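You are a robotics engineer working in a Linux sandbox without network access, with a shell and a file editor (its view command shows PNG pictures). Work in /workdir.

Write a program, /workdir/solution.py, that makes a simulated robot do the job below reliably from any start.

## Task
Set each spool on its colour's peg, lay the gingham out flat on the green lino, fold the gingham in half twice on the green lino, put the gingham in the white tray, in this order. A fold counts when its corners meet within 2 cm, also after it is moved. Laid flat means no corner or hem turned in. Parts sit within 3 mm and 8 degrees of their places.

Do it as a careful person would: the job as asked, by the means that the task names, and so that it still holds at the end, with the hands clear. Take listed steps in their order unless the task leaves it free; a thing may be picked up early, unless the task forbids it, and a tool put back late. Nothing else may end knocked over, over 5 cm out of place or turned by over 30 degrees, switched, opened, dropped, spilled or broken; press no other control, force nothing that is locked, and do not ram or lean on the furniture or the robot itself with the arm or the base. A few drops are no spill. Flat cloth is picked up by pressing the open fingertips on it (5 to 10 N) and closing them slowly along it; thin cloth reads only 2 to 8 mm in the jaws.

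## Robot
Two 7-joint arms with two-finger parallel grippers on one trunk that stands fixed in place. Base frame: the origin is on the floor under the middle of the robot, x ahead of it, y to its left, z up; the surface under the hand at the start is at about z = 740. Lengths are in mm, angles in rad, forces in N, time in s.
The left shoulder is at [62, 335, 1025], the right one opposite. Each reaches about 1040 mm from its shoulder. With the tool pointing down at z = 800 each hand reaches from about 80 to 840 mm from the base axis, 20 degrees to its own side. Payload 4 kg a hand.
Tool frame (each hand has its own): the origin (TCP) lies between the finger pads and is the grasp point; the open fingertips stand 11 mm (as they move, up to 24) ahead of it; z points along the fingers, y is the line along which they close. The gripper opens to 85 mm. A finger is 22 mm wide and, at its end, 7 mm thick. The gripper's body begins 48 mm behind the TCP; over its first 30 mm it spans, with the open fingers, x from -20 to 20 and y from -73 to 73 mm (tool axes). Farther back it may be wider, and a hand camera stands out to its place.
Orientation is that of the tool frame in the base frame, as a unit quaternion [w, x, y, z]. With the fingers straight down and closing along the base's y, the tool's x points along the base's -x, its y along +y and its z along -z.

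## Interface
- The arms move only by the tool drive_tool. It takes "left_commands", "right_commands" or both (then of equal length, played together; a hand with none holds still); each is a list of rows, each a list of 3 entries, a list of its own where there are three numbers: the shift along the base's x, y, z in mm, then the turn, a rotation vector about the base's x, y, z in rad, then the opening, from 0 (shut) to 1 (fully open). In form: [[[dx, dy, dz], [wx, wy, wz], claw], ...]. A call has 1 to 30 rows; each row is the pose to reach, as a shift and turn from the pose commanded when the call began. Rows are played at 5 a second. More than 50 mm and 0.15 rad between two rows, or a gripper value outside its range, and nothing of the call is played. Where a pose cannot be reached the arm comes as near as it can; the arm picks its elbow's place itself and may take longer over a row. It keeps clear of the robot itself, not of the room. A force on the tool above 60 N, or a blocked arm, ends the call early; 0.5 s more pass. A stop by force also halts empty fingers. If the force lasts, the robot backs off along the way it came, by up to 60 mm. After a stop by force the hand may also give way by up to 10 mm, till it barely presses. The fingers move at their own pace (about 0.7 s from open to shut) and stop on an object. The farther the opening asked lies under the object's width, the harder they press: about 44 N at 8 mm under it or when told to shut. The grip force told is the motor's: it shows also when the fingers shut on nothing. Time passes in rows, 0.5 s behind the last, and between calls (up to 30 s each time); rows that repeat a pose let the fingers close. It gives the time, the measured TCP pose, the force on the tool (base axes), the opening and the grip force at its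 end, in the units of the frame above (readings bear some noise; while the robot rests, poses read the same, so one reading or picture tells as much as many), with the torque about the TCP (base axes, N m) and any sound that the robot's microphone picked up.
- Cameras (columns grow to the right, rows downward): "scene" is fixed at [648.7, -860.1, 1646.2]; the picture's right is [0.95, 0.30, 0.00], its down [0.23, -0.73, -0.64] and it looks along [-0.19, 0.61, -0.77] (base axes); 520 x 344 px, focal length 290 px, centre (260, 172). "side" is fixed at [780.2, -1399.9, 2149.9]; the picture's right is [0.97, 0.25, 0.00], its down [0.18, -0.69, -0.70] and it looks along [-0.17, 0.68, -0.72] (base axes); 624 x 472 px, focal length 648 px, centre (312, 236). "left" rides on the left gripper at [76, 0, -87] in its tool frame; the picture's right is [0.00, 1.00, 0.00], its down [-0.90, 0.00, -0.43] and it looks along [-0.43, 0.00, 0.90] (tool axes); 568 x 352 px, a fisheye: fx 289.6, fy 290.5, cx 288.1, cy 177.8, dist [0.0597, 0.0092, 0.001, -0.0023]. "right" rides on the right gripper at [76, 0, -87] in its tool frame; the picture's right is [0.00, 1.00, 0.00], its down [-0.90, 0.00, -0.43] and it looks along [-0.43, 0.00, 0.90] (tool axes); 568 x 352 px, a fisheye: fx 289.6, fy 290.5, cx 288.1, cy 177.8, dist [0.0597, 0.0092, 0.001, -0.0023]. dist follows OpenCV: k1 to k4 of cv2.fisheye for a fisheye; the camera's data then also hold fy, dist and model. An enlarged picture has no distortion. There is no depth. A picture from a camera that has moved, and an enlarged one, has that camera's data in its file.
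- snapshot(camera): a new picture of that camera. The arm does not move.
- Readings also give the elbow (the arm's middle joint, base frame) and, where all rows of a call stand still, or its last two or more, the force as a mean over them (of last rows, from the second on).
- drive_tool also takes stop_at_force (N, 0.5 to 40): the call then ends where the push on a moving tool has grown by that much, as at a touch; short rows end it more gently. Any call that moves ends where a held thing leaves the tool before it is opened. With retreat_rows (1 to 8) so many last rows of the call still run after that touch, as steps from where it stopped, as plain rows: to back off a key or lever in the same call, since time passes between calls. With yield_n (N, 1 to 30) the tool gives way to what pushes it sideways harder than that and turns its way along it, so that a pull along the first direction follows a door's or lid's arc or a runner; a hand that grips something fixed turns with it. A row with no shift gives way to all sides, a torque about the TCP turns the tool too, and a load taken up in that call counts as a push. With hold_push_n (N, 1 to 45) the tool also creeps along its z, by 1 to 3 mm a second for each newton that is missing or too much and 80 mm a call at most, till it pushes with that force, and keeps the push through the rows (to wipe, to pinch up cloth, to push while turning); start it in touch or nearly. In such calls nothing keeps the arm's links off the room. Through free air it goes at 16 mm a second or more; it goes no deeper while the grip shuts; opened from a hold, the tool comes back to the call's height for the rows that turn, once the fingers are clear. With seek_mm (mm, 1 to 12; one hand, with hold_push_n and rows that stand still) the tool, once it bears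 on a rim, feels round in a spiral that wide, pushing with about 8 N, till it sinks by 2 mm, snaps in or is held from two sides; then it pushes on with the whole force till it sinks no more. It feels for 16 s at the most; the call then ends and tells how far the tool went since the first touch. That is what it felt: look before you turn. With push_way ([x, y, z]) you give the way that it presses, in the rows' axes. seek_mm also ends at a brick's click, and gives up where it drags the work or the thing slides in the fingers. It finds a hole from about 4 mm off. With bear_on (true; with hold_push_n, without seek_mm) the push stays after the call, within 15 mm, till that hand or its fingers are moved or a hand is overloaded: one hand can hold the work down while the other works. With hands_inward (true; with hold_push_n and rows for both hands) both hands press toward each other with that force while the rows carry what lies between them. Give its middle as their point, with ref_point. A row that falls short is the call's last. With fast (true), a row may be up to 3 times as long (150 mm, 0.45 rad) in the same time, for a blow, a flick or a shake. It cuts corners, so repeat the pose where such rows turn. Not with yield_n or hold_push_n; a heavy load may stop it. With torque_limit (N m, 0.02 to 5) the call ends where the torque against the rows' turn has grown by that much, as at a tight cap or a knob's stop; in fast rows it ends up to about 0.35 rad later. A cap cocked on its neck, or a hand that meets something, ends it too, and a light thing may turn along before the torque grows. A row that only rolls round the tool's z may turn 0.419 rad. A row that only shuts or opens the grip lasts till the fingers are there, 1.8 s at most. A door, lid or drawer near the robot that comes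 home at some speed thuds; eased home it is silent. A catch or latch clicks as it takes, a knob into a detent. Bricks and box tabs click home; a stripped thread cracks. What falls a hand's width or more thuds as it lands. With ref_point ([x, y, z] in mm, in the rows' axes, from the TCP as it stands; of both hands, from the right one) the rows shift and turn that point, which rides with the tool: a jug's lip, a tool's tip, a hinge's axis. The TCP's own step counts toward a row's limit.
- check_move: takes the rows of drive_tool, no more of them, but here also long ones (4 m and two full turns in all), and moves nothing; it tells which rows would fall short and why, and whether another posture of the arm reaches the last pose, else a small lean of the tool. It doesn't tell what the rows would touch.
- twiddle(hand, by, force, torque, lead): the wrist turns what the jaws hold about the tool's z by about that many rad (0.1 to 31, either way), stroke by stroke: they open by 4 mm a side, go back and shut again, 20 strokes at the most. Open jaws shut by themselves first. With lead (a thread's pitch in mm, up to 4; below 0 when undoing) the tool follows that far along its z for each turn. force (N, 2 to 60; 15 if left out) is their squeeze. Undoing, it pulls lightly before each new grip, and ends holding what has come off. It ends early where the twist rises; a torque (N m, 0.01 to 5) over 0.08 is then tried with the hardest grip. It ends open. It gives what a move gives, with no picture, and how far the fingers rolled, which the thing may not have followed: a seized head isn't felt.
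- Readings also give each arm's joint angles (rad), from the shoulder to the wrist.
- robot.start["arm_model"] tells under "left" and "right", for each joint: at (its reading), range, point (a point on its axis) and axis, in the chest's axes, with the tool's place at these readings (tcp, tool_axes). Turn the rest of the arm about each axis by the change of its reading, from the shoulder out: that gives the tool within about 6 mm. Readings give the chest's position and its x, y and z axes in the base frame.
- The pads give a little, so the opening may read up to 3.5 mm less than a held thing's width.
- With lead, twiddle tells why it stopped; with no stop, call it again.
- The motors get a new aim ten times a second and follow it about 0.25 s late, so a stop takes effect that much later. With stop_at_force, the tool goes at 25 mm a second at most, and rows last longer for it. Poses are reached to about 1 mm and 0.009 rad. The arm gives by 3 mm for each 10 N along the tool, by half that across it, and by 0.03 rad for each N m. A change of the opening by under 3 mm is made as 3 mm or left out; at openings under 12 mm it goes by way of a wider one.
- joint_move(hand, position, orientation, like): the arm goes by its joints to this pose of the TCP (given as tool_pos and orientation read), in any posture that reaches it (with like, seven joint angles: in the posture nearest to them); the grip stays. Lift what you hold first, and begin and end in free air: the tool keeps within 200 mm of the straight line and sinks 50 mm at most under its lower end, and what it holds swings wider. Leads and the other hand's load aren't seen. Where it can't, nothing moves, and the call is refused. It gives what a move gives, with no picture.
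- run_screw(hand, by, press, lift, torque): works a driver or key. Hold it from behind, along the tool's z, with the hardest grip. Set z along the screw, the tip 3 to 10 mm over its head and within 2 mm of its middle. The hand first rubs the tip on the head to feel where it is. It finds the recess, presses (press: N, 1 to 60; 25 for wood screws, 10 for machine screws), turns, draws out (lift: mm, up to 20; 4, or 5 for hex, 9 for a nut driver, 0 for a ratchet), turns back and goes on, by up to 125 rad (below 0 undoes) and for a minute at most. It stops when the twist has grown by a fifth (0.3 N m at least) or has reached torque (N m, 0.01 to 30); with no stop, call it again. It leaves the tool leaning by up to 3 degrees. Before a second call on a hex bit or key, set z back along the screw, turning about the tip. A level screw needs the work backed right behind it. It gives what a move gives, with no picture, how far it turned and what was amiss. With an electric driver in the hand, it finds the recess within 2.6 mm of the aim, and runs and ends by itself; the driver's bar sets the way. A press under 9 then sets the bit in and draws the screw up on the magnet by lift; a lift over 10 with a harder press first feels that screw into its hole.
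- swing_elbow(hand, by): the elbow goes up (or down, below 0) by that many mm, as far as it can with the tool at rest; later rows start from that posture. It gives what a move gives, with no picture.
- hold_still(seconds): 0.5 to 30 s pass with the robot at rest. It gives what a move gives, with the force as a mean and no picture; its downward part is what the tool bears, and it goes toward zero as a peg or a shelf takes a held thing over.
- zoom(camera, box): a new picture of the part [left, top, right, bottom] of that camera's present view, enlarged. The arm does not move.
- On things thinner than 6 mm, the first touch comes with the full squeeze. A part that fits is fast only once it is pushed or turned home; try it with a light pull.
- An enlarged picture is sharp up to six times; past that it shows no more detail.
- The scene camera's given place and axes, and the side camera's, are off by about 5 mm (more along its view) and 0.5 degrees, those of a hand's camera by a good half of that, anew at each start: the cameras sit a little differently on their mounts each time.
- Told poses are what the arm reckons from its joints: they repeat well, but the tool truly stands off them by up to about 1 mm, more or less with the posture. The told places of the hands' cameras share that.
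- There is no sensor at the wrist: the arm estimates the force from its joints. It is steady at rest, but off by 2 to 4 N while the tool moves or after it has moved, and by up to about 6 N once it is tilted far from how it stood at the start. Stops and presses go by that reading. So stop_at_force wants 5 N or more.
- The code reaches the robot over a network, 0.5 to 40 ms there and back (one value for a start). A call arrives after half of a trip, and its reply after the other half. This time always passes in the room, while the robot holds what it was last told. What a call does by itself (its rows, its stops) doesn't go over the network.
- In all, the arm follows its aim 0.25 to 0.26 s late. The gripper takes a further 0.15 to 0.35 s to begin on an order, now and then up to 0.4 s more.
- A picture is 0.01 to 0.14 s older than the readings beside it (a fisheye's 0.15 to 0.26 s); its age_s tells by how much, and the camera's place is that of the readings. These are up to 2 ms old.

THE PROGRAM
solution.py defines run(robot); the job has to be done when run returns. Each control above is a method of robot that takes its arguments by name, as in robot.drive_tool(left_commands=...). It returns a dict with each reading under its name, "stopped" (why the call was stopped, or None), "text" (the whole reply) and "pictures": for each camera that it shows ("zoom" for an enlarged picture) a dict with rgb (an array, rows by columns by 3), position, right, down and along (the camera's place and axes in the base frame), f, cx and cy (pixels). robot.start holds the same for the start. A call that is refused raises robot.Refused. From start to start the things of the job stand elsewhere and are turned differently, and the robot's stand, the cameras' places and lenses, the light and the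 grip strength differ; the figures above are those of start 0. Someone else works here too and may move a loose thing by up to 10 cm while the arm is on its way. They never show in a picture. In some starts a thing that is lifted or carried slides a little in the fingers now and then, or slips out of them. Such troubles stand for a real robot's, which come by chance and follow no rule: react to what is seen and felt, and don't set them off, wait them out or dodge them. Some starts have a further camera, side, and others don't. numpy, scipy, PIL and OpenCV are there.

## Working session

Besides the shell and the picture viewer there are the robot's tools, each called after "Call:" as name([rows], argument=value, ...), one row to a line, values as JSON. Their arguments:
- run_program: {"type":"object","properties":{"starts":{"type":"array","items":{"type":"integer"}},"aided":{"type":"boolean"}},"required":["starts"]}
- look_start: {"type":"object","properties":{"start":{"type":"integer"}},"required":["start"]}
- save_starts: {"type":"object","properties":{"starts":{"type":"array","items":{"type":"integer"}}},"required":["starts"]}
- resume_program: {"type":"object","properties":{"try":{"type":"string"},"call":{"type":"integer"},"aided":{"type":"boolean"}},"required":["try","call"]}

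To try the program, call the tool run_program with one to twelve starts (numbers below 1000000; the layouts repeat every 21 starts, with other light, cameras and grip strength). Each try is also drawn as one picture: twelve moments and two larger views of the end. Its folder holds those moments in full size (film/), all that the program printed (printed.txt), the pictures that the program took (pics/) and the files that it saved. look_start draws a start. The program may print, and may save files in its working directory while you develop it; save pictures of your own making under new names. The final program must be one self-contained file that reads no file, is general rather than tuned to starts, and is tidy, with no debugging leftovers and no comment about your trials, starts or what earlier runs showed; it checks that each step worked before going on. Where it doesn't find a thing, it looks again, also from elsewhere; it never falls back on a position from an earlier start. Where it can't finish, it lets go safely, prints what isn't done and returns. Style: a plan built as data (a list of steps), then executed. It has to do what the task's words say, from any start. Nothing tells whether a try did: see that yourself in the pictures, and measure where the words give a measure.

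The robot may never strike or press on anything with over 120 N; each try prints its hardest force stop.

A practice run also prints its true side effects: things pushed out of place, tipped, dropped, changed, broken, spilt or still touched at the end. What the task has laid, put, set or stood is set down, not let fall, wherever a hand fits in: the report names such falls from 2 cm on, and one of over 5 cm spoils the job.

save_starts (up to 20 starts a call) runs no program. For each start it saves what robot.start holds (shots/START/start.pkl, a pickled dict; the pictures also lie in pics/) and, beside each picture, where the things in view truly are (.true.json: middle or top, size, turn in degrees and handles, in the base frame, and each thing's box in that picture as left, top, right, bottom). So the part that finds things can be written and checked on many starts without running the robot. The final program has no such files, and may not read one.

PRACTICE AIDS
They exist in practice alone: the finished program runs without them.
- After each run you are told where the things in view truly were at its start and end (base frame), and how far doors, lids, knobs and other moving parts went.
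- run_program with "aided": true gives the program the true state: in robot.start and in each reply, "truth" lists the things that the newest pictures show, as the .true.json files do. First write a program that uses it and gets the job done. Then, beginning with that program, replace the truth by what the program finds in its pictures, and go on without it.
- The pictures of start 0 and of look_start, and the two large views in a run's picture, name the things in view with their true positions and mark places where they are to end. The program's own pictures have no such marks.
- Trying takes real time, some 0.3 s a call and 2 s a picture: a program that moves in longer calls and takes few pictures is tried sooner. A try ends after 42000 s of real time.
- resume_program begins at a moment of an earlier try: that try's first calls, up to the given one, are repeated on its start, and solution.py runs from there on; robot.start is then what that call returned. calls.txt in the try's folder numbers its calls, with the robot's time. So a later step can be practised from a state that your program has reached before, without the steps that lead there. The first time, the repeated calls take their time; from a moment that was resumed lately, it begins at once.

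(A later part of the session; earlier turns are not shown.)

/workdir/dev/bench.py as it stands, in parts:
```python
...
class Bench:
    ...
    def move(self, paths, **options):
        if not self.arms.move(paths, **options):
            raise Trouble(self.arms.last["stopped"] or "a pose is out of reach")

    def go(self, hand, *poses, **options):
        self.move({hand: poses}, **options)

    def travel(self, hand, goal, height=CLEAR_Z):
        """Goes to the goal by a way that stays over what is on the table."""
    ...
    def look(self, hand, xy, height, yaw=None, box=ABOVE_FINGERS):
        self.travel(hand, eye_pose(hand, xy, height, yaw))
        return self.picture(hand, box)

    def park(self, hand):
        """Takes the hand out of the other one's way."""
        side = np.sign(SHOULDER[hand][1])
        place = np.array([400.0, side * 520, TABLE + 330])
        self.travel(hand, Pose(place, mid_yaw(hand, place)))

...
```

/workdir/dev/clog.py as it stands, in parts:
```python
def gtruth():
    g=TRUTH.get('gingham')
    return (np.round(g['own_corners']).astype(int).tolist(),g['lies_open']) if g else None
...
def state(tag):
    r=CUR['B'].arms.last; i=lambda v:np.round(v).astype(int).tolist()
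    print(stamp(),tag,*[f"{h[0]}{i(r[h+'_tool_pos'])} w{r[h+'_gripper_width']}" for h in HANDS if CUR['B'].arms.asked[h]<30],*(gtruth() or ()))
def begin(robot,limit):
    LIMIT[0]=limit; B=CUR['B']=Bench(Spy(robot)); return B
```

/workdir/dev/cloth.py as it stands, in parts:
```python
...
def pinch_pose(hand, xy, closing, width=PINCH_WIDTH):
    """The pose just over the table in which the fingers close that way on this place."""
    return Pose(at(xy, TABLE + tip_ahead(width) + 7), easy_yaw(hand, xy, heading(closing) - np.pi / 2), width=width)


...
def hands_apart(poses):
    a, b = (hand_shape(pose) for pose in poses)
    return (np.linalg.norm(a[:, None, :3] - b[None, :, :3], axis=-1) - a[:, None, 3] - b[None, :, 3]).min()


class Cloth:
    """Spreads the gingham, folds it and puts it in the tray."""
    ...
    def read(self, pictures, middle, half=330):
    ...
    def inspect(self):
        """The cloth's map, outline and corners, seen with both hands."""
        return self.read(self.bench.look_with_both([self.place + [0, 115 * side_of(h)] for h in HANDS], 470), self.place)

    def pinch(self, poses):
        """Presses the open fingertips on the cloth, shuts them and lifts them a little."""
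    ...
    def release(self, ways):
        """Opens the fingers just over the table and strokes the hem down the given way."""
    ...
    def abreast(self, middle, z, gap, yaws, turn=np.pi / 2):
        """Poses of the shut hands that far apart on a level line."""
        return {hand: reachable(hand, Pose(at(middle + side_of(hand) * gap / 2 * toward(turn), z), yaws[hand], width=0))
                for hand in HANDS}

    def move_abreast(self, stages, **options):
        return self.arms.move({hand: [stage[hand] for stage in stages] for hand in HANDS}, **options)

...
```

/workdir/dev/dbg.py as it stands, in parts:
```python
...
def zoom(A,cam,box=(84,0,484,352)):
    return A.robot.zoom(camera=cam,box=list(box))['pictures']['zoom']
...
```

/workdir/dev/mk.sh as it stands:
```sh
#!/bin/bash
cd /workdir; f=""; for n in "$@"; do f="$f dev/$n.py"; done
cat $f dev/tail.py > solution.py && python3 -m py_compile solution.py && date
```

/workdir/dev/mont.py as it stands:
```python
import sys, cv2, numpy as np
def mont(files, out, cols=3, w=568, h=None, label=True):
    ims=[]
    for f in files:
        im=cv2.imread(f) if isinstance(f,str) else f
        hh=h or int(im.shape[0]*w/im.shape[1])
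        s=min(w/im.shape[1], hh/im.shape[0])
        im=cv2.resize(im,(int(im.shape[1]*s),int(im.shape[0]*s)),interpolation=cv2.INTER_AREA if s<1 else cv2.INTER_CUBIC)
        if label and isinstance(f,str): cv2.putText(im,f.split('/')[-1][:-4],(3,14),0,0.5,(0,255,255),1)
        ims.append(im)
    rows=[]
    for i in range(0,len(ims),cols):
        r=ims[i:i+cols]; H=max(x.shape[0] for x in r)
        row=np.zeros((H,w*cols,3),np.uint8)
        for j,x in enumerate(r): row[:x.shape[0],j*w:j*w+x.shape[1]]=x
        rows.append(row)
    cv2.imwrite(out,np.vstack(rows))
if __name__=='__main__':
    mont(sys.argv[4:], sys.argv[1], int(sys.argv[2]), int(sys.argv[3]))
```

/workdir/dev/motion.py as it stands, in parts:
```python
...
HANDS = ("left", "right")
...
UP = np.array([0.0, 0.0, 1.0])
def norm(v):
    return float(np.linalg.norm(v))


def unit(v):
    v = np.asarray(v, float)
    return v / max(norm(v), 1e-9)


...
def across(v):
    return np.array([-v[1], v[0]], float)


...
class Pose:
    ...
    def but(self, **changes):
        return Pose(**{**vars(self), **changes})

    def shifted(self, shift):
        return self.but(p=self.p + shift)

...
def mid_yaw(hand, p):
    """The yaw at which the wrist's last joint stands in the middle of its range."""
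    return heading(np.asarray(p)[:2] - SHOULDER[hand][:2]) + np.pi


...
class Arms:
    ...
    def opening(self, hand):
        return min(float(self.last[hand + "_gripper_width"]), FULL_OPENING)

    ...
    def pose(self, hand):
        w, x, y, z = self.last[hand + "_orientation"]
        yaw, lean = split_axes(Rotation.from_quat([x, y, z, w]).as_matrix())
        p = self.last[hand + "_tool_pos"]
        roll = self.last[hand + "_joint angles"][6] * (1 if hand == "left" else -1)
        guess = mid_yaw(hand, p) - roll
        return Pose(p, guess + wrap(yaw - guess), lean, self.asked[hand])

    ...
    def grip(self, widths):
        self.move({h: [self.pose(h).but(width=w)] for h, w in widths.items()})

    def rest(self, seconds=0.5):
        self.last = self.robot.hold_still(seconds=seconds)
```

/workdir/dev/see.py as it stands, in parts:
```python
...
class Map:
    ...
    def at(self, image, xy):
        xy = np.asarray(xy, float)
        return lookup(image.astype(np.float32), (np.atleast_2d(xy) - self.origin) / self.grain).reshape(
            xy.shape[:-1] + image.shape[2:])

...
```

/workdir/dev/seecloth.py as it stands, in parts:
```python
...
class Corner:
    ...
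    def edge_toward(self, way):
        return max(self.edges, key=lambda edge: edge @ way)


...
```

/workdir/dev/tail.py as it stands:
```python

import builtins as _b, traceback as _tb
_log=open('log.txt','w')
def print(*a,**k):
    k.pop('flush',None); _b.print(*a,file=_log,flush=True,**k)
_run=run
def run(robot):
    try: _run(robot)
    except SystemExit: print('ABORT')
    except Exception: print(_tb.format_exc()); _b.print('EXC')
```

```bash
cd /workdir; for s in 18 19; do echo "== $s"; cut -c1-230 runs/019_start$s/log.txt | grep -v '^  File\|^    '; done; echo == 8; cut -c1-400 runs/019_start8/log.txt | grep -v '^  File\|^    '
```

```text
== 18
[19 t34] {'left': array([ 1.5, -2.5, -0.1]), 'right': array([-0.8,  1.4,  1.7])}
place [510. -93.] 38.0
[29 t50] see [([613, 319], 0.12, 20)] 0.24
[32 t60] heap l[685, 206, 790] w3.3 [[712, 170, 744], [735, 80, 758], [736, 115, 783], [628, 304, 741]] 0.24
[36 t76] trailed l[679, 131, 800] w3.0 [[473, -140, 742], [579, 28, 741], [743, 54, 741], [446, -78, 755]] 0.31
[38 t78] released l[711, 163, 850] w25.9 [[473, -140, 742], [579, 28, 741], [743, 54, 741], [446, -79, 755]] 0.33
[43 t85] see [([744, 56], 0.83, 2), ([433, -132], 0.72, 41), ([410, -9], 0.48, 78), ([732, 144], 0.12, 91)] 0.33
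[47 t93]  close [([437, -136], 0.7, 36)] 
[51 t98] pinched r[448, -123, 790] w2.2 [[456, -139, 741], [579, 28, 741], [743, 54, 741], [448, -78, 769]] 0.32
[55 t112] trailed r[680, -318, 800] w2.2 [[665, -327, 757], [553, -80, 745], [432, 56, 741], [546, -217, 743]] 0.46
[58 t118] see [] 0.46
  second [434.9  57.5] 0.0 448
[61 t124]  close [([413, -53], 0.26, 110)] 
[65 t130] pinched l[440, 38, 786] w1.9 r[680, -318, 800] w2.2 [[665, -327, 757], [553, -80, 745], [427, 53, 770], [546, -217, 743]] 0.45
  stretch 430 1.2
[67 t136] taut l[275, 122, 1136] w1.9 r[275, -308, 1135] w2.2 [[265, -323, 1087], [318, -116, 863], [275, 142, 1120], [253, -112, 887]] 0.16
[68 t142] laid l[673, 118, 769] w1.9 r[672, -304, 769] w2.2 [[647, -322, 741], [514, -127, 741], [673, 137, 753], [444, -119, 758]] 0.43
[70 t144] released l[673, 117, 769] w1.9 r[717, -304, 819] w26.3 [[641, -322, 744], [514, -127, 741], [673, 137, 753], [444, -118, 758]] 0.44
[73 t149] see [([439, -114], 0.6, 6)] 0.44
  second [ 439.3 -114.4] 0.6 329
[76 t153]  close [([441, -114], 0.54, 5)] 
[80 t158] pinched l[672, 117, 769] w1.9 r[455, -108, 789] w1.9 [[633, -321, 742], [515, -124, 741], [673, 137, 753], [453, -112, 781]] 0.45
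  stretch 319 4.0
[82 t164] taut l[275, 67, 1135] w1.9 r[276, -252, 1135] w1.9 [[273, -259, 759], [312, 66, 786], [275, 86, 1119], [276, -257, 1126]] 0.09
[83 t169] laid l[673, 63, 769] w1.9 r[672, -249, 769] w1.9 [[324, -267, 741], [369, 33, 741], [673, 83, 753], [671, -254, 760]] 0.89
[85 t173] released l[719, 64, 820] w25.9 r[716, -249, 819] w25.9 [[325, -267, 741], [369, 33, 741], [706, 76, 755], [698, -257, 743]] 0.93
[90 t178] see [([321, -264], 0.83, 5), ([697, -258], 0.77, 1), ([705, 75], 0.33, 2), ([340, 48], 0.09, 33)] 0.93
[93 t182]  close [([698, 72], 0.42, 10)] 
[95 t183]  close [([696, -257], 0.63, 2)] 
[99 t193] pinched l[685, 58, 785] w3.0 r[686, -245, 788] w1.9 [[343, -273, 741], [371, 57, 741], [689, 78, 763], [687, -254, 762]] 0.89
  stretch 329 2.4
  stretch 333 3.2
[102 t200] taut l[275, 73, 1136] w3.0 r[275, -259, 1135] w1.9 [[284, -284, 762], [290, 56, 764], [276, 87, 1122], [276, -268, 1110]] 0.06
[103 t205] laid l[673, 70, 769] w3.0 r[672, -257, 768] w1.9 [[352, -283, 741], [326, 55, 741], [673, 84, 755], [672, -266, 743]] 0.89
[105 t208] released l[718, 70, 818] w25.5 r[717, -256, 818] w25.9 [[364, -290, 741], [329, 47, 741], [696, 81, 744], [706, -266, 741]] 0.92
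[110 t213] see [([699, 82], 0.75, 3), ([347, -289], 0.69, 17), ([329, 51], 0.68, 4), ([709, -268], 0.22, 3)] 0.92
[113 t218]  close [([328, 49], 0.78, 3)] 
[115 t219]  close [([350, -290], 0.73, 14)] 
[119 t225] pinched l[339, 39, 787] w1.9 r[360, -275, 791] w1.9 [[363, -288, 752], [337, 48, 762], [681, 86, 744], [692, -267, 741]] 0.92
  stretch 329 1.8
  stretch 334 5.3
[122 t231] taut l[274, 73, 1136] w1.5 r[276, -261, 1135] w1.9 [[279, -268, 1094], [274, 82, 1111], [286, 83, 766], [277, -268, 775]] 0.07
[123 t236] laid l[673, 71, 769] w1.5 r[672, -256, 770] w1.9 [[658, -266, 743], [672, 81, 744], [348, 97, 747], [346, -254, 751]] 0.89
[125 t240] released l[718, 72, 818] w25.5 r[717, -258, 819] w25.9 [[660, -264, 743], [685, 69, 759], [347, 97, 746], [346, -254, 751]] 0.91
[130 t245] see [([349, 100], 0.71, 3), ([337, -258], 0.55, 10), ([689, -266], 0.46, 29)] 0.91
[133 t249]  close [([347, 97], 0.73, 1)] 
[135 t250]  close [([343, -259], 0.51, 6)] 
[139 t260] pinched l[356, 82, 788] w2.2 r[350, -246, 790] w1.9 [[644, -271, 743], [642, 68, 744], [357, 88, 775], [350, -245, 782]] 0.88
  stretch 340 2.7
[141 t264] taut l[275, 77, 1135] w2.2 r[274, -263, 1135] w1.9 [[271, -280, 762], [282, 60, 770], [275, 86, 1118], [275, -262, 1127]] 0.06
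[142 t270] laid l[672, 75, 770] w3.0 r[673, -259, 768] w1.9 [[324, -280, 741], [329, 65, 741], [673, 84, 753], [673, -259, 760]] 0.94
[144 t273] released l[718, 74, 819] w25.5 r[718, -259, 819] w25.9 [[333, -286, 741], [333, 58, 741], [691, 81, 747], [705, -262, 741]] 0.98
[149 t278] see [([329, -284], 0.82, 4), ([693, 84], 0.66, 4), ([705, -266], 0.58, 4), ([326, 74], 0.23, 18)] 0.98
[152 t282]  close [([689, 82], 0.38, 2)] 
[154 t283]  close [([703, -264], 0.38, 2)] 
[158 t290] pinched l[678, 68, 786] w1.9 r[694, -252, 788] w2.2 [[349, -291, 741], [345, 53, 741], [681, 84, 764], [694, -261, 763]] 0.93
  stretch 331 4.1
[160 t296] taut l[276, 72, 1136] w1.9 r[275, -258, 1135] w2.2 [[292, -276, 763], [287, 66, 774], [277, 89, 1113], [276, -266, 1110]] 0.06
[161 t302] laid l[671, 69, 770] w1.9 r[672, -255, 769] w2.2 [[321, -272, 741], [336, 73, 741], [672, 86, 748], [672, -264, 744]] 0.94
[163 t305] released l[716, 68, 820] w25.9 r[717, -255, 820] w26.3 [[321, -272, 741], [336, 73, 741], [696, 81, 742], [693, -266, 741]] 0.99
[168 t310] see [([317, -269], 0.84, 5), ([698, 82], 0.67, 2), ([694, -269], 0.55, 4), ([330, 88], 0.25, 16)] 0.99
[171 t314]  close [([694, 81], 0.65, 2)] 
[173 t315]  close [([694, -267], 0.67, 1)] 
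[177 t321] pinched l[684, 66, 786] w1.9 r[684, -253, 788] w1.9 [[338, -277, 741], [348, 68, 741], [686, 82, 765], [685, -265, 763]] 0.91
  stretch 324 3.1
[179 t328] taut l[275, 69, 1134] w1.9 r[276, -255, 1135] w1.9 [[291, -276, 764], [295, 65, 774], [276, 85, 1113], [276, -266, 1110]] 0.06
[180 t333] laid l[672, 66, 769] w1.9 r[672, -252, 769] w1.9 [[323, -274, 741], [334, 73, 741], [673, 83, 748], [673, -264, 744]] 0.96
ABORT
== 19
[20 t40] {'left': array([ 1.8,  0.7, -8.4]), 'right': array([-1.8,  2.6,  1. ])}
place [510.  27.] 42.0
[30 t56] see [([538, 430], 0.07, 41)] 0.23
[33 t70] heap l[661, 361, 790] w2.1 [[694, 324, 741], [689, 229, 757], [725, 261, 764], [578, 420, 741]] 0.24
[37 t85] trailed l[681, 253, 800] w2.1 [[443, -35, 746], [608, 53, 745], [692, 108, 741], [415, 67, 754]] 0.33
[39 t89] released l[713, 285, 849] w26.1 [[443, -35, 745], [608, 53, 745], [691, 107, 741], [415, 67, 754]] 0.34
[44 t96] see [([408, 65], 0.65, 7), ([693, 105], 0.42, 3), ([730, 245], 0.39, 143)] 0.34
[48 t104]  close [([410, 68], 0.48, 6)] 
[52 t110] pinched l[423, 76, 788] w1.5 [[432, -34, 743], [600, 50, 745], [685, 102, 741], [422, 73, 779]] 0.34
[56 t124] trailed l[680, 252, 799] w1.5 [[537, -31, 744], [442, 13, 741], [421, 95, 768], [682, 250, 791]] 0.41
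[59 t128] see [([394, -58], 0.27, 86)] 0.41
  second [394.1 -58.4] 0.27 422
[62 t135]  close [([398, -51], 0.09, 78)] 
[66 t145] pinched l[680, 252, 800] w1.5 r[406, -38, 788] w2.4 [[537, -31, 743], [413, -9, 741], [420, 93, 764], [682, 250, 791]] 0.41
  stretch 428 3.6
[68 t151] taut l[274, 241, 1136] w1.5 r[275, -187, 1136] w2.4 [[285, -6, 864], [247, -178, 1058], [265, 1, 932], [275, 239, 1127]] 0.18
[69 t156] laid l[673, 237, 769] w1.5 r[672, -183, 771] w2.4 [[434, 2, 744], [608, -180, 742], [485, -5, 742], [673, 234, 761]] 0.48
[71 t159] released l[718, 236, 820] w25.5 r[673, -185, 771] w2.4 [[440, -5, 744], [609, -183, 743], [490, -22, 742], [768, 108, 765]] 0.48
[74 t164] see [([440, -4], 0.83, 1)] 0.48
  second [439.8  -3.6] 0.83 295
[77 t168]  close [([439, -5], 0.82, 1)] 
[81 t173] pinched l[454, -12, 788] w0.0 r[673, -185, 771] w2.4 [[441, -6, 744], [609, -183, 743], [488, -23, 742], [763, 117, 766]] 0.48
gingham: the cloth is not in the fingers; looking again
[90 t185] see [([440, -6], 0.79, 1), ([781, 113], 0.05, 18)] 0.49
[94 t193]  close [([441, -7], 0.8, 1)] 
[98 t199] pinched r[457, -6, 787] w1.5 [[449, -6, 761], [601, -187, 744], [481, -25, 754], [752, 123, 766]] 0.48
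[102 t212] trailed r[681, -198, 800] w1.5 [[672, -199, 774], [476, -14, 742], [428, 196, 744], [495, 84, 764]] 0.36
[105 t217] see [([430, 202], 0.46, 6), ([393, -3], 0.15, 84)] 0.36
  second [430.  201.9] 0.46 472
[108 t224]  close [([427, 199], 0.49, 3)] 
[112 t229] pinched l[433, 183, 788] w2.1 r[680, -198, 800] w1.5 [[672, -199, 774], [476, -14, 742], [435, 187, 765], [502, 86, 765]] 0.35
  stretch 448 -0.5
[114 t235] taut l[275, 250, 1134] w2.1 r[276, -198, 1135] w1.5 [[283, -206, 1108], [253, 8, 848], [276, 255, 1111], [224, 46, 868]] 0.2
[115 t240] laid l[672, 248, 770] w2.1 r[672, -193, 768] w1.5 [[668, -202, 743], [400, 11, 741], [673, 253, 746], [423, 44, 745]] 0.48
[117 t243] released l[671, 247, 770] w2.1 r[716, -193, 819] w25.5 [[677, -217, 741], [406, 4, 741], [672, 252, 746], [428, 38, 746]] 0.49
[120 t247] see [([406, 3], 0.53, 1)] 0.49
  second [405.6   3.4] 0.53 361
[123 t251]  close [([406, 5], 0.46, 1)] 
[127 t257] pinched l[671, 247, 770] w2.1 r[421, 10, 787] w2.1 [[644, -221, 757], [416, 3, 760], [672, 252, 746], [421, 46, 759]] 0.49
  stretch 363 3.0
[129 t264] taut l[276, 208, 1136] w2.1 r[275, -155, 1136] w2.1 [[299, -146, 784], [275, -163, 1109], [274, 202, 1102], [249, 207, 836]] 0.1
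[130 t269] laid l[673, 205, 771] w2.1 r[673, -152, 772] w2.4 [[397, -142, 741], [672, -159, 747], [669, 203, 740], [472, 220, 741]] 0.76
[132 t274] released l[716, 205, 817] w26.1 r[716, -153, 816] w26.1 [[400, -143, 741], [687, -157, 756], [724, 200, 757], [473, 220, 741]] 0.83
[137 t279] see [([372, -142], 0.75, 28), ([443, 229], 0.74, 31), ([697, -165], 0.33, 13)] 0.83
[140 t285]  close [([376, -142], 0.7, 24)] 
[142 t286]  close [([586, -158], 0.31, 101)] 
[143 t288]   NOT OK {'left': (array([ 390., -134.,  771.]), 3.05, array([0., 0.]), array([ 358., -135.,  871.]), 3.04, [1.021, 0.689, -0.052, 1.461, 0.159, 0.929, -1.051]), 'right': (array([ 678., -155.,  771.]), 3.06, array([0., 
gingham: a pose is out of reach; looking again
[144 t289]   NOT OK {'left': (array([ 358., -135.,  925.]), 3.04, array([ 0.1, -0. ]), array([ 357., -135.,  886.]), 3.04, [1.016, 0.674, -0.058, 1.435, 0.152, 0.977, -1.04])} None ['left hand out of reach, approached as far as th
[150 t297] see [([372, -142], 0.73, 28), ([443, 229], 0.73, 31), ([697, -165], 0.36, 12)] 0.83
[153 t303]  close [([376, -142], 0.69, 24)] 
[155 t304]  close [([586, -158], 0.31, 101)] 
[156 t306]   NOT OK {'left': (array([ 390., -134.,  771.]), 3.04, array([0., 0.]), array([ 378., -134.,  867.]), 3.04, [0.904, 0.745, -0.148, 1.365, 0.161, 1.012, -0.998]), 'right': (array([ 678., -155.,  771.]), 3.06, array([0., 
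gingham: a pose is out of reach; looking again
[157 t307]   NOT OK {'left': (array([ 378., -134.,  925.]), 3.04, array([ 0.1, -0. ]), array([ 378., -135.,  877.]), 3.04, [0.906, 0.737, -0.15, 1.347, 0.157, 1.044, -0.995])} None ['left hand out of reach, approached as far as th
[163 t315] see [([372, -142], 0.75, 28), ([443, 229], 0.74, 31), ([697, -165], 0.32, 13)] 0.83
[166 t321]  close [([377, -142], 0.7, 23)] 
[168 t322]  close [([586, -158], 0.31, 101)] 
[172 t327] pinched l[391, -134, 788] w2.1 r[678, -155, 786] w1.2 [[392, -141, 758], [692, -156, 772], [731, 189, 759], [468, 215, 741]] 0.83
ABORT
== 8
[12 t20]   NOT OK {'left': (array([540.,  -1., 870.]), 3.14, array([0., 0.]), array([538.,  30., 947.]), 2.69, [3.06, -1.103, 1.606, 1.29, 1.089, 1.593, -0.768])} None ['left hand out of reach, approached as far as the arm can: row 9 (row 9: joint 1 at its end (1 is at the shoulder); short by 12.0 mm and 0.07 rad)']
Traceback (most recent call last):
<run_path>.Trouble: a pose is out of reach
```

```bash
cd /workdir && python3 dev/mont.py view/m.png 5 330 runs/019_start18/v0[4-9]*.jpg runs/019_start18/v1*.jpg runs/019_start19/v0[4-9]*.jpg runs/019_start19/v1[0-3]*.jpg; grep 'NOT OK' runs/019_start19/log.txt | head -1 | cut -c200-900; cat runs/019_start8/calls.txt | cut -c1-200; for s in 3 15; do echo "== $s"; cut -c1-200 runs/019_start$s/log.txt | grep -v '^  File\|^    \|close\|taut\|released'; done
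```

```text
55.,  771.]), 3.06, array([0., 0.]), array([ 669., -156.,  868.]), 3.06, [0.48, 0.897, 0.431, 1.086, -0.34, 1.164, -0.166])} None ['left hand out of reach, approached as far as the arm can: row 4 (row 4: the arm would meet the other arm; short by 16.0 mm and 0.052 rad)']
1 3.8 s drive_tool
2 4.8 s hold_still
3 4.8 s zoom
4 5.8 s hold_still
5 5.9 s zoom
6 12.0 s drive_tool
7 13.0 s hold_still
8 13.1 s zoom
9 14.1 s hold_still
10 14.1 s zoom
11 17.3 s drive_tool
12 20.0 s drive_tool
== 3
[19 t35] {'left': array([-0.3,  3.7, -5.3]), 'right': array([ 1.5,  1.4, -1.5])}
place [ 510. -119.] 50.0
[29 t51] see [([665, 317], 0.11, 17)] 0.24
[32 t64] heap l[738, 203, 790] w2.6 [[762, 170, 743], [795, 84, 759], [788, 123, 787], [678, 304, 741]] 0.24
[36 t79] trailed l[680, 106, 800] w2.6 [[450, -171, 744], [586, -42, 741], [739, 36, 741], [399, -47, 743]] 0.35
[43 t88] see [([742, 34], 0.79, 3), ([719, 135], 0.23, 102)] 0.37
[46 t97] heap l[563, 4, 790] w0.0 [[450, -171, 744], [586, -42, 741], [739, 35, 741], [399, -46, 743]] 0.37
[48 t101] heap l[563, 3, 776] w0.0 [[450, -171, 744], [588, -42, 741], [730, 15, 741], [391, -44, 741]] 0.37
[52 t112] pinched l[562, 4, 788] w3.5 [[465, -170, 743], [590, -37, 741], [723, 3, 741], [405, -55, 741]] 0.34
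[56 t126] trailed l[681, 105, 801] w3.5 [[514, -75, 741], [677, 15, 742], [703, -38, 741], [547, 29, 742]] 0.25
[63 t135] see [([703, -44], 0.8, 3), ([511, -76], 0.67, 5)] 0.26
[71 t151] pinched r[689, -30, 784] w0.0 [[513, -72, 741], [678, 6, 743], [700, -44, 741], [546, 27, 742]] 0.26
gingham: the cloth is not in the fingers; looking again
[79 t162] see [([702, -47], 0.81, 4), ([511, -76], 0.72, 5)] 0.26
[87 t178] pinched r[687, -32, 784] w0.0 [[512, -72, 741], [678, 3, 743], [698, -47, 741], [545, 27, 742]] 0.26
gingham: the cloth is not in the fingers; looking again
[95 t189] see [([700, -51], 0.82, 5), ([510, -76], 0.71, 5)] 0.26
[103 t205] pinched r[686, -37, 784] w0.0 [[510, -72, 741], [677, 0, 743], [696, -51, 741], [545, 27, 742]] 0.26
gingham: the cloth is not in the fingers; looking again
[111 t215] see [([699, -54], 0.79, 4), ([508, -76], 0.7, 4)] 0.26
[119 t230] pinched r[685, -40, 785] w0.0 [[509, -72, 741], [675, -2, 743], [693, -51, 741], [545, 27, 742]] 0.26
gingham: the cloth is not in the fingers; looking again
[127 t240] see [([696, -56], 0.76, 5), ([507, -75], 0.69, 4)] 0.26
[135 t256] pinched r[681, -42, 783] w0.0 [[507, -71, 741], [674, -4, 743], [690, -53, 741], [545, 27, 742]] 0.26
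gingham: the cloth is not in the fingers; looking again
[143 t267] see [([692, -58], 0.69, 5), ([505, -75], 0.69, 4)] 0.26
[151 t283] pinched r[680, -43, 784] w0.0 [[505, -71, 741], [673, -7, 743], [687, -56, 741], [544, 27, 742]] 0.26
gingham: the cloth is not in the fingers; looking again
[159 t293] see [([690, -61], 0.68, 6), ([504, -74], 0.62, 4)] 0.26
[167 t308] pinched r[676, -47, 783] w0.0 [[503, -71, 741], [673, -9, 743], [686, -59, 741], [544, 26, 742]] 0.26
gingham: the cloth is not in the fingers; looking again
[175 t318] see [([688, -63], 0.68, 5), ([501, -74], 0.61, 4)] 0.26
ABORT
== 15
[20 t40] {'left': array([ 0.6, -1.9, -4. ]), 'right': array([ 0.5, -2. , -2.9])}
place [510. -59.] 50.0
[30 t56] see [([817, 226], 0.14, 85), ([587, 328], 0.05, 41)] 0.26
[33 t69] heap l[687, 232, 790] w3.0 [[735, 204, 743], [758, 102, 757], [738, 147, 779], [616, 301, 741]] 0.25
[37 t84] trailed l[680, 165, 800] w3.0 [[482, -10, 741], [552, -34, 741], [694, 74, 741], [501, 156, 747]] 0.27
[44 t93] see [([747, 144], 0.71, 92), ([554, -38], 0.32, 5)] 0.29
[52 t109] pinched l[728, 138, 786] w0.0 [[482, -10, 742], [552, -34, 741], [697, 67, 741], [502, 155, 750]] 0.3
gingham: the cloth is not in the fingers; looking again
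[60 t120] see [([751, 143], 0.65, 93), ([554, -37], 0.29, 4)] 0.3
[68 t136] pinched l[735, 137, 786] w0.0 [[482, -10, 742], [552, -33, 741], [700, 66, 741], [504, 155, 751]] 0.3
gingham: the cloth is not in the fingers; looking again
[76 t147] see [([753, 140], 0.66, 91), ([554, -37], 0.28, 5)] 0.3
[84 t163] pinched l[739, 138, 787] w0.0 [[482, -10, 741], [551, -33, 741], [712, 66, 741], [507, 156, 753]] 0.3
gingham: the cloth is not in the fingers; looking again
[92 t174] see [([759, 136], 0.54, 84), ([554, -36], 0.24, 4), ([460, 29], 0.06, 45)] 0.3
[100 t190] pinched l[744, 134, 786] w1.9 [[483, -9, 741], [558, -32, 741], [725, 71, 764], [510, 157, 755]] 0.3
[104 t205] trailed l[680, 165, 800] w1.5 [[457, -216, 743], [419, 132, 741], [643, 220, 753], [426, -60, 741]] 0.57
[107 t209] see [([452, -216], 0.79, 5), ([579, -194], 0.22, 124)] 0.56
  second [ 452.3 -216.3] 0.79 445
[114 t222] pinched l[680, 166, 800] w1.5 r[462, -201, 790] w1.9 [[464, -212, 764], [419, 131, 741], [643, 220, 750], [426, -60, 741]] 0.55
  stretch 430 1.2
[117 t232] laid l[671, 152, 769] w1.5 r[673, -270, 769] w1.9 [[673, -282, 743], [449, -28, 743], [635, 212, 746], [394, -53, 743]] 0.56
[122 t240] see [([392, -53], 0.82, 2), ([630, 213], 0.21, 3)] 0.56
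  second [391.7 -52.6] 0.82 355
[129 t249] pinched l[408, -55, 789] w0.0 r[673, -270, 770] w1.9 [[673, -282, 744], [448, -29, 743], [621, 214, 742], [393, -58, 742]] 0.57
gingham: the cloth is not in the fingers; looking again
[138 t260] see [([391, -56], 0.75, 3)] 0.57
[146 t273] pinched l[405, -51, 786] w0.0 [[670, -287, 750], [448, -29, 743], [621, 214, 742], [393, -58, 742]] 0.57
gingham: the cloth is not in the fingers; looking again
[154 t284] see [([392, -58], 0.72, 1)] 0.57
[162 t297] pinched l[406, -52, 789] w0.0 [[670, -287, 750], [448, -29, 743], [621, 214, 742], [394, -58, 742]] 0.57
gingham: the cloth is not in the fingers; looking again
[170 t307] see [([393, -58], 0.75, 1)] 0.57
[178 t320] pinched l[407, -53, 787] w0.0 [[668, -287, 749], [447, -30, 743], [619, 214, 743], [394, -58, 743]] 0.57
gingham: the cloth is not in the fingers; looking again
ABORT
```

View /workdir/view/m.png

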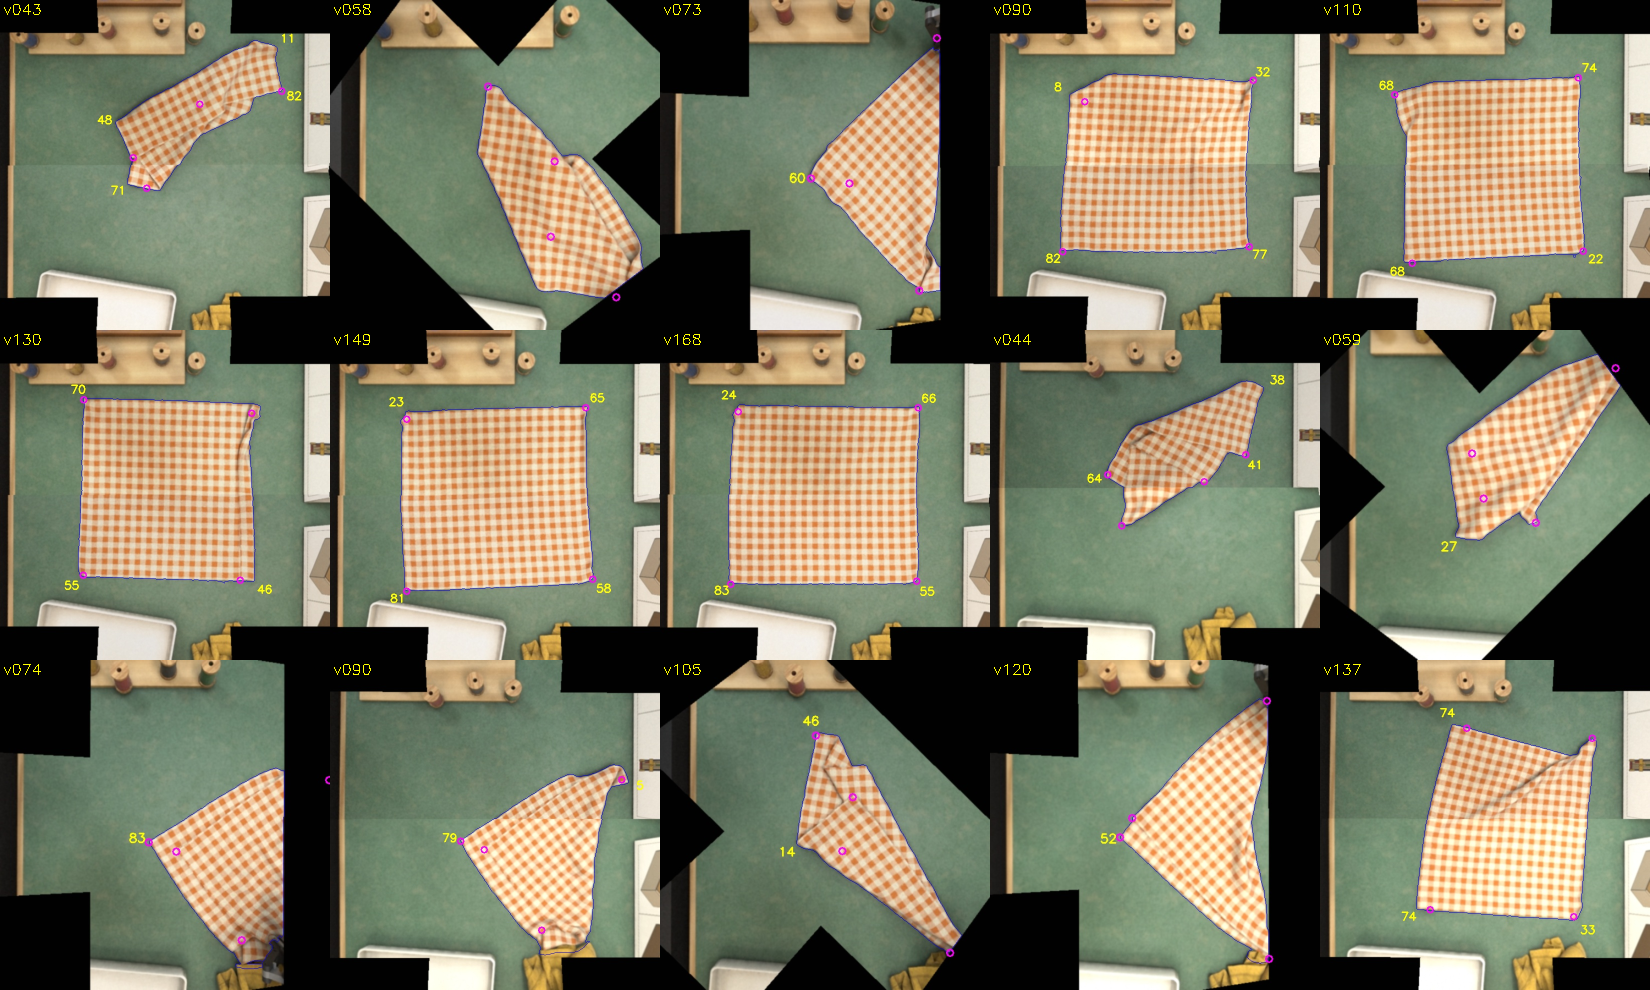

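```bash
cd /workdir && sed -n '136,148p' runs/019_start15/calls.txt; cat > dev/e14.py <<'E'
def F(B,h): r=B.arms.last; return f"z{r[h+'_tool_pos'][2]:.1f} w{r[h+'_gripper_width']} F{np.array(r[h+'_force'])} M{np.round(r[h+'_moment'],2).tolist()} t{r['clock']}"
def run(robot):
    B=begin(robot,520); B.offsets={'left':np.array([0.6,-1.9,-4.]),'right':np.array([0.5,-2,-2.9])}
    C=Cloth(B); A=B.arms; h='left'; B.park('right'); xy=np.array([393.,-58])
    for k,(push,width,side,inner,rows) in enumerate([(6,26,14,22,1),(10,26,14,22,1),(6,26,14,22,4),(6,36,14,32,1),(6,26,24,22,1),(6,26,14,28,1)]):
        v,o,cs=C.read([B.look(h,xy,240,np.pi)],xy,110); c=min(cs,key=lambda c:norm(c.xy-xy)); xy=c.xy
        hem=c.edge_toward(np.array([1,1.])); sd=next(e for e in c.edges if e is not hem); inward=across(hem)*np.sign(across(hem)@sd)
        P=pinch_pose(h,c.xy+side*hem+(inner-width/2)*sd,inward,width)
        print('VAR',push,width,side,inner,rows); B.travel(h,P); print('  over',F(B,h))
        A.go(h,*[P.shifted(-4*UP)]*2,hold_push_n=push); print('  press',F(B,h),gtruth()[0][3]); B.robot.zoom(camera=h,box=[224,150,352,278])
        A.go(h,*[A.pose(h).but(width=width*(1-(i+1)/rows)) for i in range(rows)],hold_push_n=push); print('  shut',F(B,h),gtruth()[0][3]); B.robot.zoom(camera=h,box=[224,150,352,278])
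        A.go(h,A.pose(h).shifted(20*UP)); print('  lift',F(B,h),gtruth()[0][3])
        if A.opening(h)>0.7:
            A.go(h,A.pose(h).but(p=at(P.p[:2],769))); C.release({h:-inward})
E
dev/mk.sh motion see seecloth bench spools cloth log clog e14
```

```text
136 258.4 s zoom
137 259.5 s hold_still
138 259.5 s zoom
139 263.4 s drive_tool
140 266.4 s drive_tool
141 267.4 s hold_still
142 267.4 s zoom
143 269.9 s drive_tool
144 270.8 s drive_tool
145 272.5 s drive_tool
146 273.2 s drive_tool
147 274.8 s drive_tool
148 276.2 s drive_tool
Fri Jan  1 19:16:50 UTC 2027
```

Call:
resume_program(try="019_start15", call=135, aided=true)

```text
start 15: the program ran to its end; ended at 376 s after 73 calls; force stops 0; side effects: none; picture: runs/020_start15/film.png
truly, at the start (base frame, mm): red linen spool middle [442.0, 234.0, 769.0], turned -69.0 degrees; green linen spool middle [572.0, 223.0, 769.0], turned -50.0 degrees; blue linen spool middle [323.0, 207.0, 769.0], turned -90.0 degrees; yellow linen spool middle [383.0, 207.0, 769.0], turned -90.0 degrees; black linen spool middle [503.0, 207.0, 769.0], turned -90.0 degrees; gingham middle [710.0, 228.0, 761.0], its own corners [[735.0, 204.0, 743.0], [756.0, 101.0, 754.0], [756.0, 136.0, 777.0], [617.0, 301.0, 741.0]], 26% lying open; green lino top [540.0, -85.0, 740.0], turned -90.0 degrees; fabric tray top [429.0, -419.0, 744.0], turned -90.0 degrees; thread stand middle [443.0, 295.0, 772.0], turned -90.0 degrees; thread board middle [443.0, 255.0, 744.0], turned -90.0 degrees; white tray middle [429.0, -419.0, 755.0], turned -90.0 degrees; yellow painting t-shirt middle [716.0, -410.0, 775.0], its own corners (two of the hem, then the upper outer ends) [[797.0, -415.0, 742.0], [721.0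, -433.0, 741.0], [700.0, -312.0, 741.0], [777.0, -483.0, 743.0]], the middle of its top edge [624.0, -357.0, 742.0], 17% lying open
truly, at the end (base frame, mm): red linen spool middle [442.0, 234.0, 769.0], turned -69.0 degrees; green linen spool middle [572.0, 223.0, 769.0], turned -50.0 degrees; blue linen spool middle [323.0, 207.0, 769.0], turned -90.0 degrees; yellow linen spool middle [383.0, 207.0, 769.0], turned -90.0 degrees; black linen spool middle [503.0, 207.0, 769.0], turned -90.0 degrees; gingham middle [506.0, -35.0, 743.0], its own corners [[565.0, -293.0, 749.0], [377.0, -1.0, 743.0], [584.0, 212.0, 752.0], [317.0, -21.0, 741.0]], 58% lying open; green lino top [540.0, -85.0, 740.0], turned -90.0 degrees; fabric tray top [429.0, -419.0, 744.0], turned -90.0 degrees; thread board middle [443.0, 255.0, 744.0], turned -90.0 degrees; thread stand middle [443.0, 295.0, 772.0], turned -90.0 degrees; white tray middle [429.0, -419.0, 755.0], turned -90.0 degrees; wing nut middle [577.0, -620.0, 751.0], turned -10.0 degrees; black collar middle [545.0, -665.0, 746.0], turned -90.0 degrees; red journal middle [615.0, -745.0, 801.0], turned -180.0 degrees; black collar middle [610.0, -665.0, 746.0], turned -90.0 degrees; wing nut middle [642.0, -620.0, 751.0], turned 7.0 degrees
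```

```bash
cd /workdir; cut -c1-170 runs/020_start15/log.txt | grep -v released; cd runs/020_start15/pics; python3 ../../../dev/mont.py /workdir/view/m.png 4 400 $(ls *zoom.png | awk 'NR%3!=1' | head -8)
```

```text
[4 t267]  close [([391, -56], 0.79, 2)] 
VAR 6 26 14 22 1
  over z770.9 w26.3 F[0.9 0.  0.7] M[0.01, 0.0, 0.02] t272.3
  press z765.0 w26.6 F[1.9 0.4 4.4] M[-0.15, -0.08, 0.12] t273.2 [393, -58, 743]
  shut z765.5 w1.5 F[ 2.  -1.   5.1] M[0.04, 0.0, -0.02] t274.6 [400, -62, 745]
  lift z781.3 w1.5 F[ 2.6 -0.3 -0.2] M[0.03, 0.25, -0.06] t275.3 [399, -61, 761]
[16 t285]  close [([387, -56], 0.65, 3)] 
VAR 10 26 14 22 1
  over z770.0 w26.3 F[1.9 0.  1.1] M[0.06, 0.29, 0.11] t290.2
  press z764.7 w26.3 F[1.7 0.9 6.9] M[0.11, 0.19, 0.09] t291.1 [384, -59, 746]
  shut z765.4 w1.5 F[ 1.7 -0.6 10. ] M[0.05, 0.08, -0.01] t292.4 [397, -62, 750]
  lift z778.9 w1.5 F[ 1.   0.5 -0.4] M[0.14, 0.13, 0.18] t293.2 [395, -60, 763]
[28 t303]  close [([381, -52], 0.7, 3)] 
VAR 6 26 14 22 4
  over z770.2 w25.5 F[1.9 0.1 0.3] M[0.14, 0.08, 0.06] t308.0
  press z765.1 w25.5 F[1.2 0.2 5.1] M[-0.05, 0.06, 0.09] t309.0 [380, -56, 747]
  shut z765.5 w5.5 F[ 2.1 -1.   5.6] M[0.12, 0.1, 0.1] t316.8 [391, -58, 756]
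  lift z781.8 w1.1 F[ 1.7 -0.1  1.3] M[0.15, 0.21, -0.05] t318.0 [390, -55, 760]
[40 t327]  close [([373, -53], 0.72, 4)] 
VAR 6 36 14 32 1
  over z769.6 w35.5 F[ 1.  -1.6  0. ] M[0.34, 0.03, 0.13] t332.8
  press z763.8 w35.9 F[1.4 0.5 6.1] M[-0.2, -0.02, 0.22] t333.7 [375, -50, 751]
  shut z765.3 w1.5 F[ 1.7 -1.7  5.2] M[0.22, -0.12, 0.19] t335.1 [389, -59, 756]
  lift z781.2 w1.5 F[2.4 0.6 0. ] M[0.07, 0.23, -0.08] t335.8 [387, -58, 772]
[52 t345]  close [([345, -47], 0.81, 3)] 
VAR 6 26 24 22 1
  over z770.9 w25.9 F[1.  0.4 1.1] M[0.11, 0.03, 0.17] t350.7
  press z765.8 w25.9 F[1.4 0.8 1.2] M[0.01, 0.06, 0.23] t351.6 [347, -45, 751]
  shut z765.6 w1.5 F[0.4 2.4 7.5] M[0.0, 0.06, 0.25] t353.1 [357, -48, 757]
  lift z782.8 w1.5 F[1.8 0.  0. ] M[0.12, -0.03, -0.04] t353.9 [357, -48, 774]
[64 t363]  close [([322, -29], 0.79, 2)] 
VAR 6 26 14 28 1
  over z770.5 w25.5 F[0.8 1.1 1. ] M[-0.18, 0.11, 0.18] t368.6
  press z766.5 w25.5 F[2.1 0.2 0.6] M[0.17, 0.21, 0.02] t369.5 [323, -27, 741]
  shut z765.5 w2.2 F[ 2.5 -1.1  5.7] M[0.1, 0.11, 0.11] t371.4 [334, -39, 741]
  lift z782.6 w2.2 F[ 2.   0.4 -0.7] M[0.15, 0.06, -0.02] t372.2 [333, -37, 758]
```

View /workdir/view/m.png

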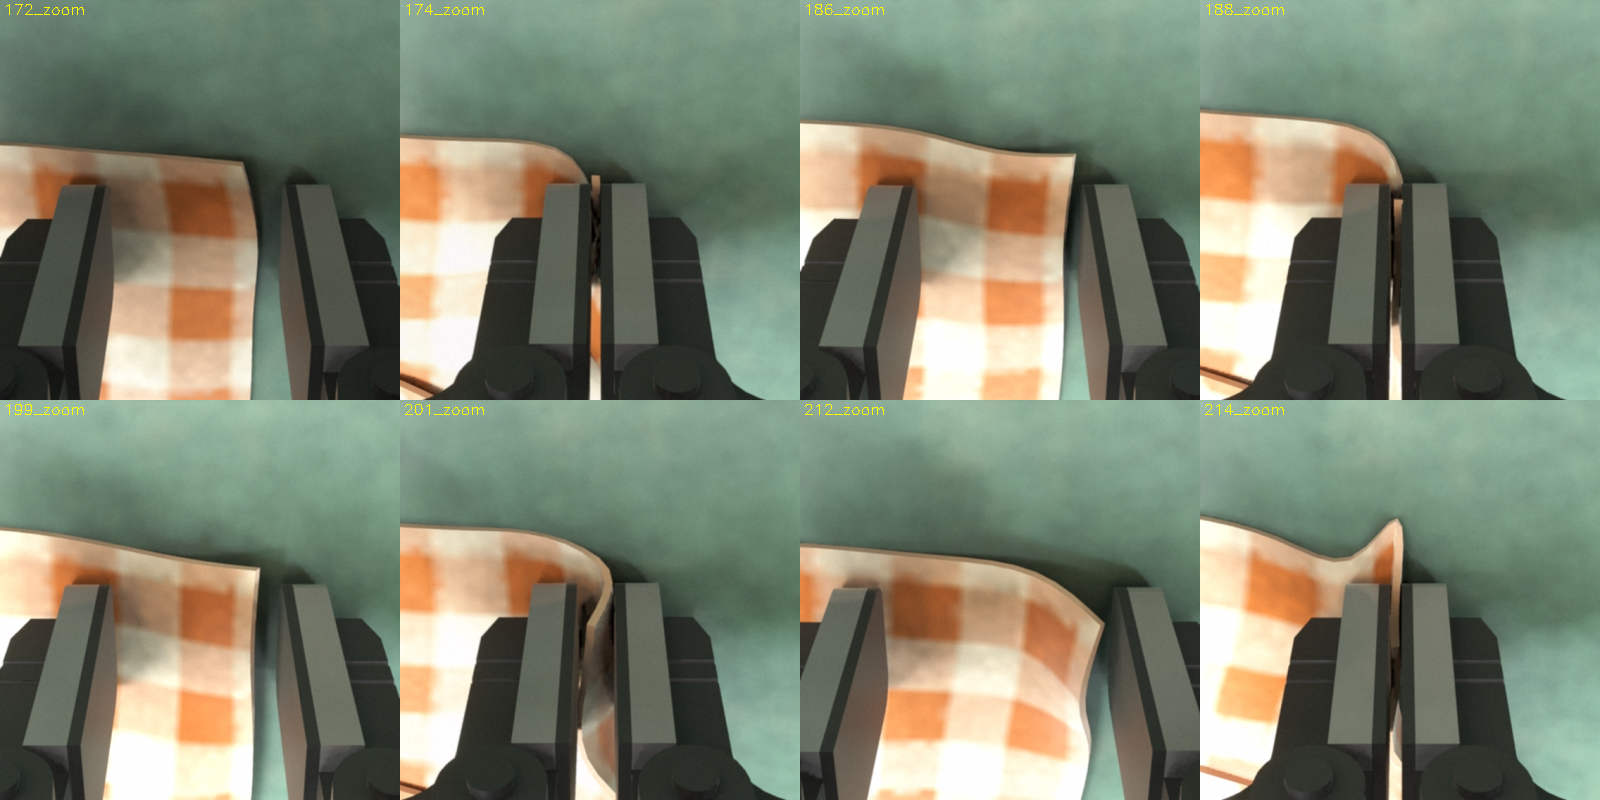

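```bash
cd /workdir
cat > dev/e15.py <<'E'
import os
def TC(): return np.array(gtruth()[0],float)
def peek(B,hands=HANDS):
    for h in hands: B.robot.zoom(camera=h,box=[204,110,372,278])
def run(robot):
    n=int(os.getcwd().split('/')[-1][:3]); print('run',n,time.time())
    B=begin(robot,520); B.offsets={'left':np.array([1.5,-2.5,-.1]),'right':np.array([-.8,1.4,1.7])}
    C=Cloth(B); A=B.arms; C.place=np.array([510.,-93]); T=TC()[:,:2]
    near={'right':T[0],'left':T[1]}; far={'left':T[2],'right':T[3]}
    e={'left':unit(T[3]-T[2]),'right':unit(T[2]-T[3])}; f=unit(T[0]+T[1]-T[2]-T[3])
    if n%2:
        C.pinch({h:pinch_pose(h,far[h]+14*e[h]+11*f,f,32) for h in HANDS}); peek(B)
        S={h:A.pose(h) for h in HANDS}; G={h:near[h]+14*e[h]-20*f for h in HANDS}
        B.move({h:[S[h].but(p=at(S[h].p[:2]+t*(G[h]-S[h].p[:2]),764+z)) for t,z in ((0.2,80),(0.5,120),(0.8,70),(1,20),(1,7))] for h in HANDS},step=22)
        state('over'); peek(B); A.grip({h:40 for h in HANDS}); state('open'); peek(B)
        B.move({h:[A.pose(h).shifted(50*UP)] for h in HANDS},step=20)
    else:
        C.pinch({h:pinch_pose(h,(far[h]+near[h])/2+14*e[h],f,50) for h in HANDS}); peek(B)
        S={h:A.pose(h) for h in HANDS}; Y={h:S[h].yaw for h in HANDS}; gap=norm(S['left'].p-S['right'].p); mid=(S['left'].p+S['right'].p)[:2]/2
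        C.move_abreast([C.abreast(mid,975,gap,Y),C.abreast([290,-93],975,gap,Y)],step=30); state('hang'); A.rest(1.0)
        C.move_abreast([C.abreast([x,-93],z,gap,Y) for x,z in ((400,910),(500,800),(540,770))],step=20); state('laid'); peek(B)
        A.grip({h:30 for h in HANDS}); B.move({h:[A.pose(h).shifted(50*UP)] for h in HANDS},step=20)
    C.inspect(); state('fold1')
    # second fold: try the pinches only
    T=TC()[:,:2]; x0=T[:,0].mean(); y0=T[:,1].mean(); ym=T[:,1].max()
    if n%2:
        P={'right':pinch_pose('right',np.array([x0+14,ym-13]),np.array([0,1.]),36),'left':pinch_pose('left',np.array([x0+160,ym-13]),np.array([0,1.]),36)}
    else:
        P={'right':pinch_pose('right',np.array([x0+16,y0]),np.array([0,1.]),60),'left':pinch_pose('left',np.array([x0+160,y0]),np.array([0,1.]),60)}
    P['right'].yaw=2*np.pi-1e-3 if False else 0.0+np.pi; print({h:(P[h].p,P[h].yaw,mid_yaw(h,P[h].p)) for h in P},hands_apart(P.values()))
    print(time.time())
E
dev/mk.sh motion see seecloth bench spools cloth log clog e15
```

```text
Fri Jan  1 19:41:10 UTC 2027
```

Call:
resume_program(try="019_start18", call=163, aided=true)

```text
start 18: the program ran to its end; ended at 323 s after 18 calls; force stops 0; side effects: none; picture: runs/021_start18/film.png
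truly, at the start (base frame, mm): red linen spool middle [397.0, 169.0, 769.0], turned 22.0 degrees; green linen spool middle [566.0, 160.0, 761.0], turned -68.0 degrees; blue linen spool middle [245.0, 150.0, 769.0], turned 123.0 degrees; yellow linen spool middle [333.0, 157.0, 769.0], turned -90.0 degrees; black linen spool middle [502.0, 175.0, 769.0], turned 176.0 degrees; gingham middle [695.0, 200.0, 761.0], its own corners [[712.0, 169.0, 744.0], [730.0, 75.0, 754.0], [734.0, 96.0, 776.0], [627.0, 305.0, 741.0]], 24% lying open; green lino top [490.0, -135.0, 740.0], turned -90.0 degrees; fabric tray top [385.0, -453.0, 744.0], turned -99.0 degrees; thread stand middle [393.0, 245.0, 772.0], turned -90.0 degrees; thread board middle [393.0, 205.0, 744.0], turned -90.0 degrees
truly, at the end (base frame, mm): red linen spool middle [397.0, 169.0, 769.0], turned 22.0 degrees; green linen spool middle [566.0, 160.0, 761.0], turned -68.0 degrees; blue linen spool middle [245.0, 150.0, 769.0], turned 123.0 degrees; yellow linen spool middle [333.0, 157.0, 769.0], turned -90.0 degrees; black linen spool middle [502.0, 175.0, 769.0], turned 176.0 degrees; gingham middle [413.0, -100.0, 743.0], its own corners [[331.0, -271.0, 741.0], [354.0, 70.0, 741.0], [314.0, 71.0, 753.0], [334.0, -265.0, 758.0]], 50% lying open; green lino top [490.0, -135.0, 740.0], turned -90.0 degrees; fabric tray top [385.0, -453.0, 744.0], turned -99.0 degrees; thread board middle [393.0, 205.0, 744.0], turned -90.0 degrees; thread stand middle [393.0, 245.0, 772.0], turned -90.0 degrees; yellow painting t-shirt middle [666.0, -460.0, 775.0], its own corners (two of the hem, then the upper outer ends) [[747.0, -465.0, 742.0], [671.0, -483.0, 741.0], [650.0, -362.0, 741.0], [727.0, -533.0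, 743.0]], the middle of its top edge [574.0, -407.0, 742.0], 17% lying open; white tray middle [385.0, -453.0, 755.0], turned -99.0 degrees
```

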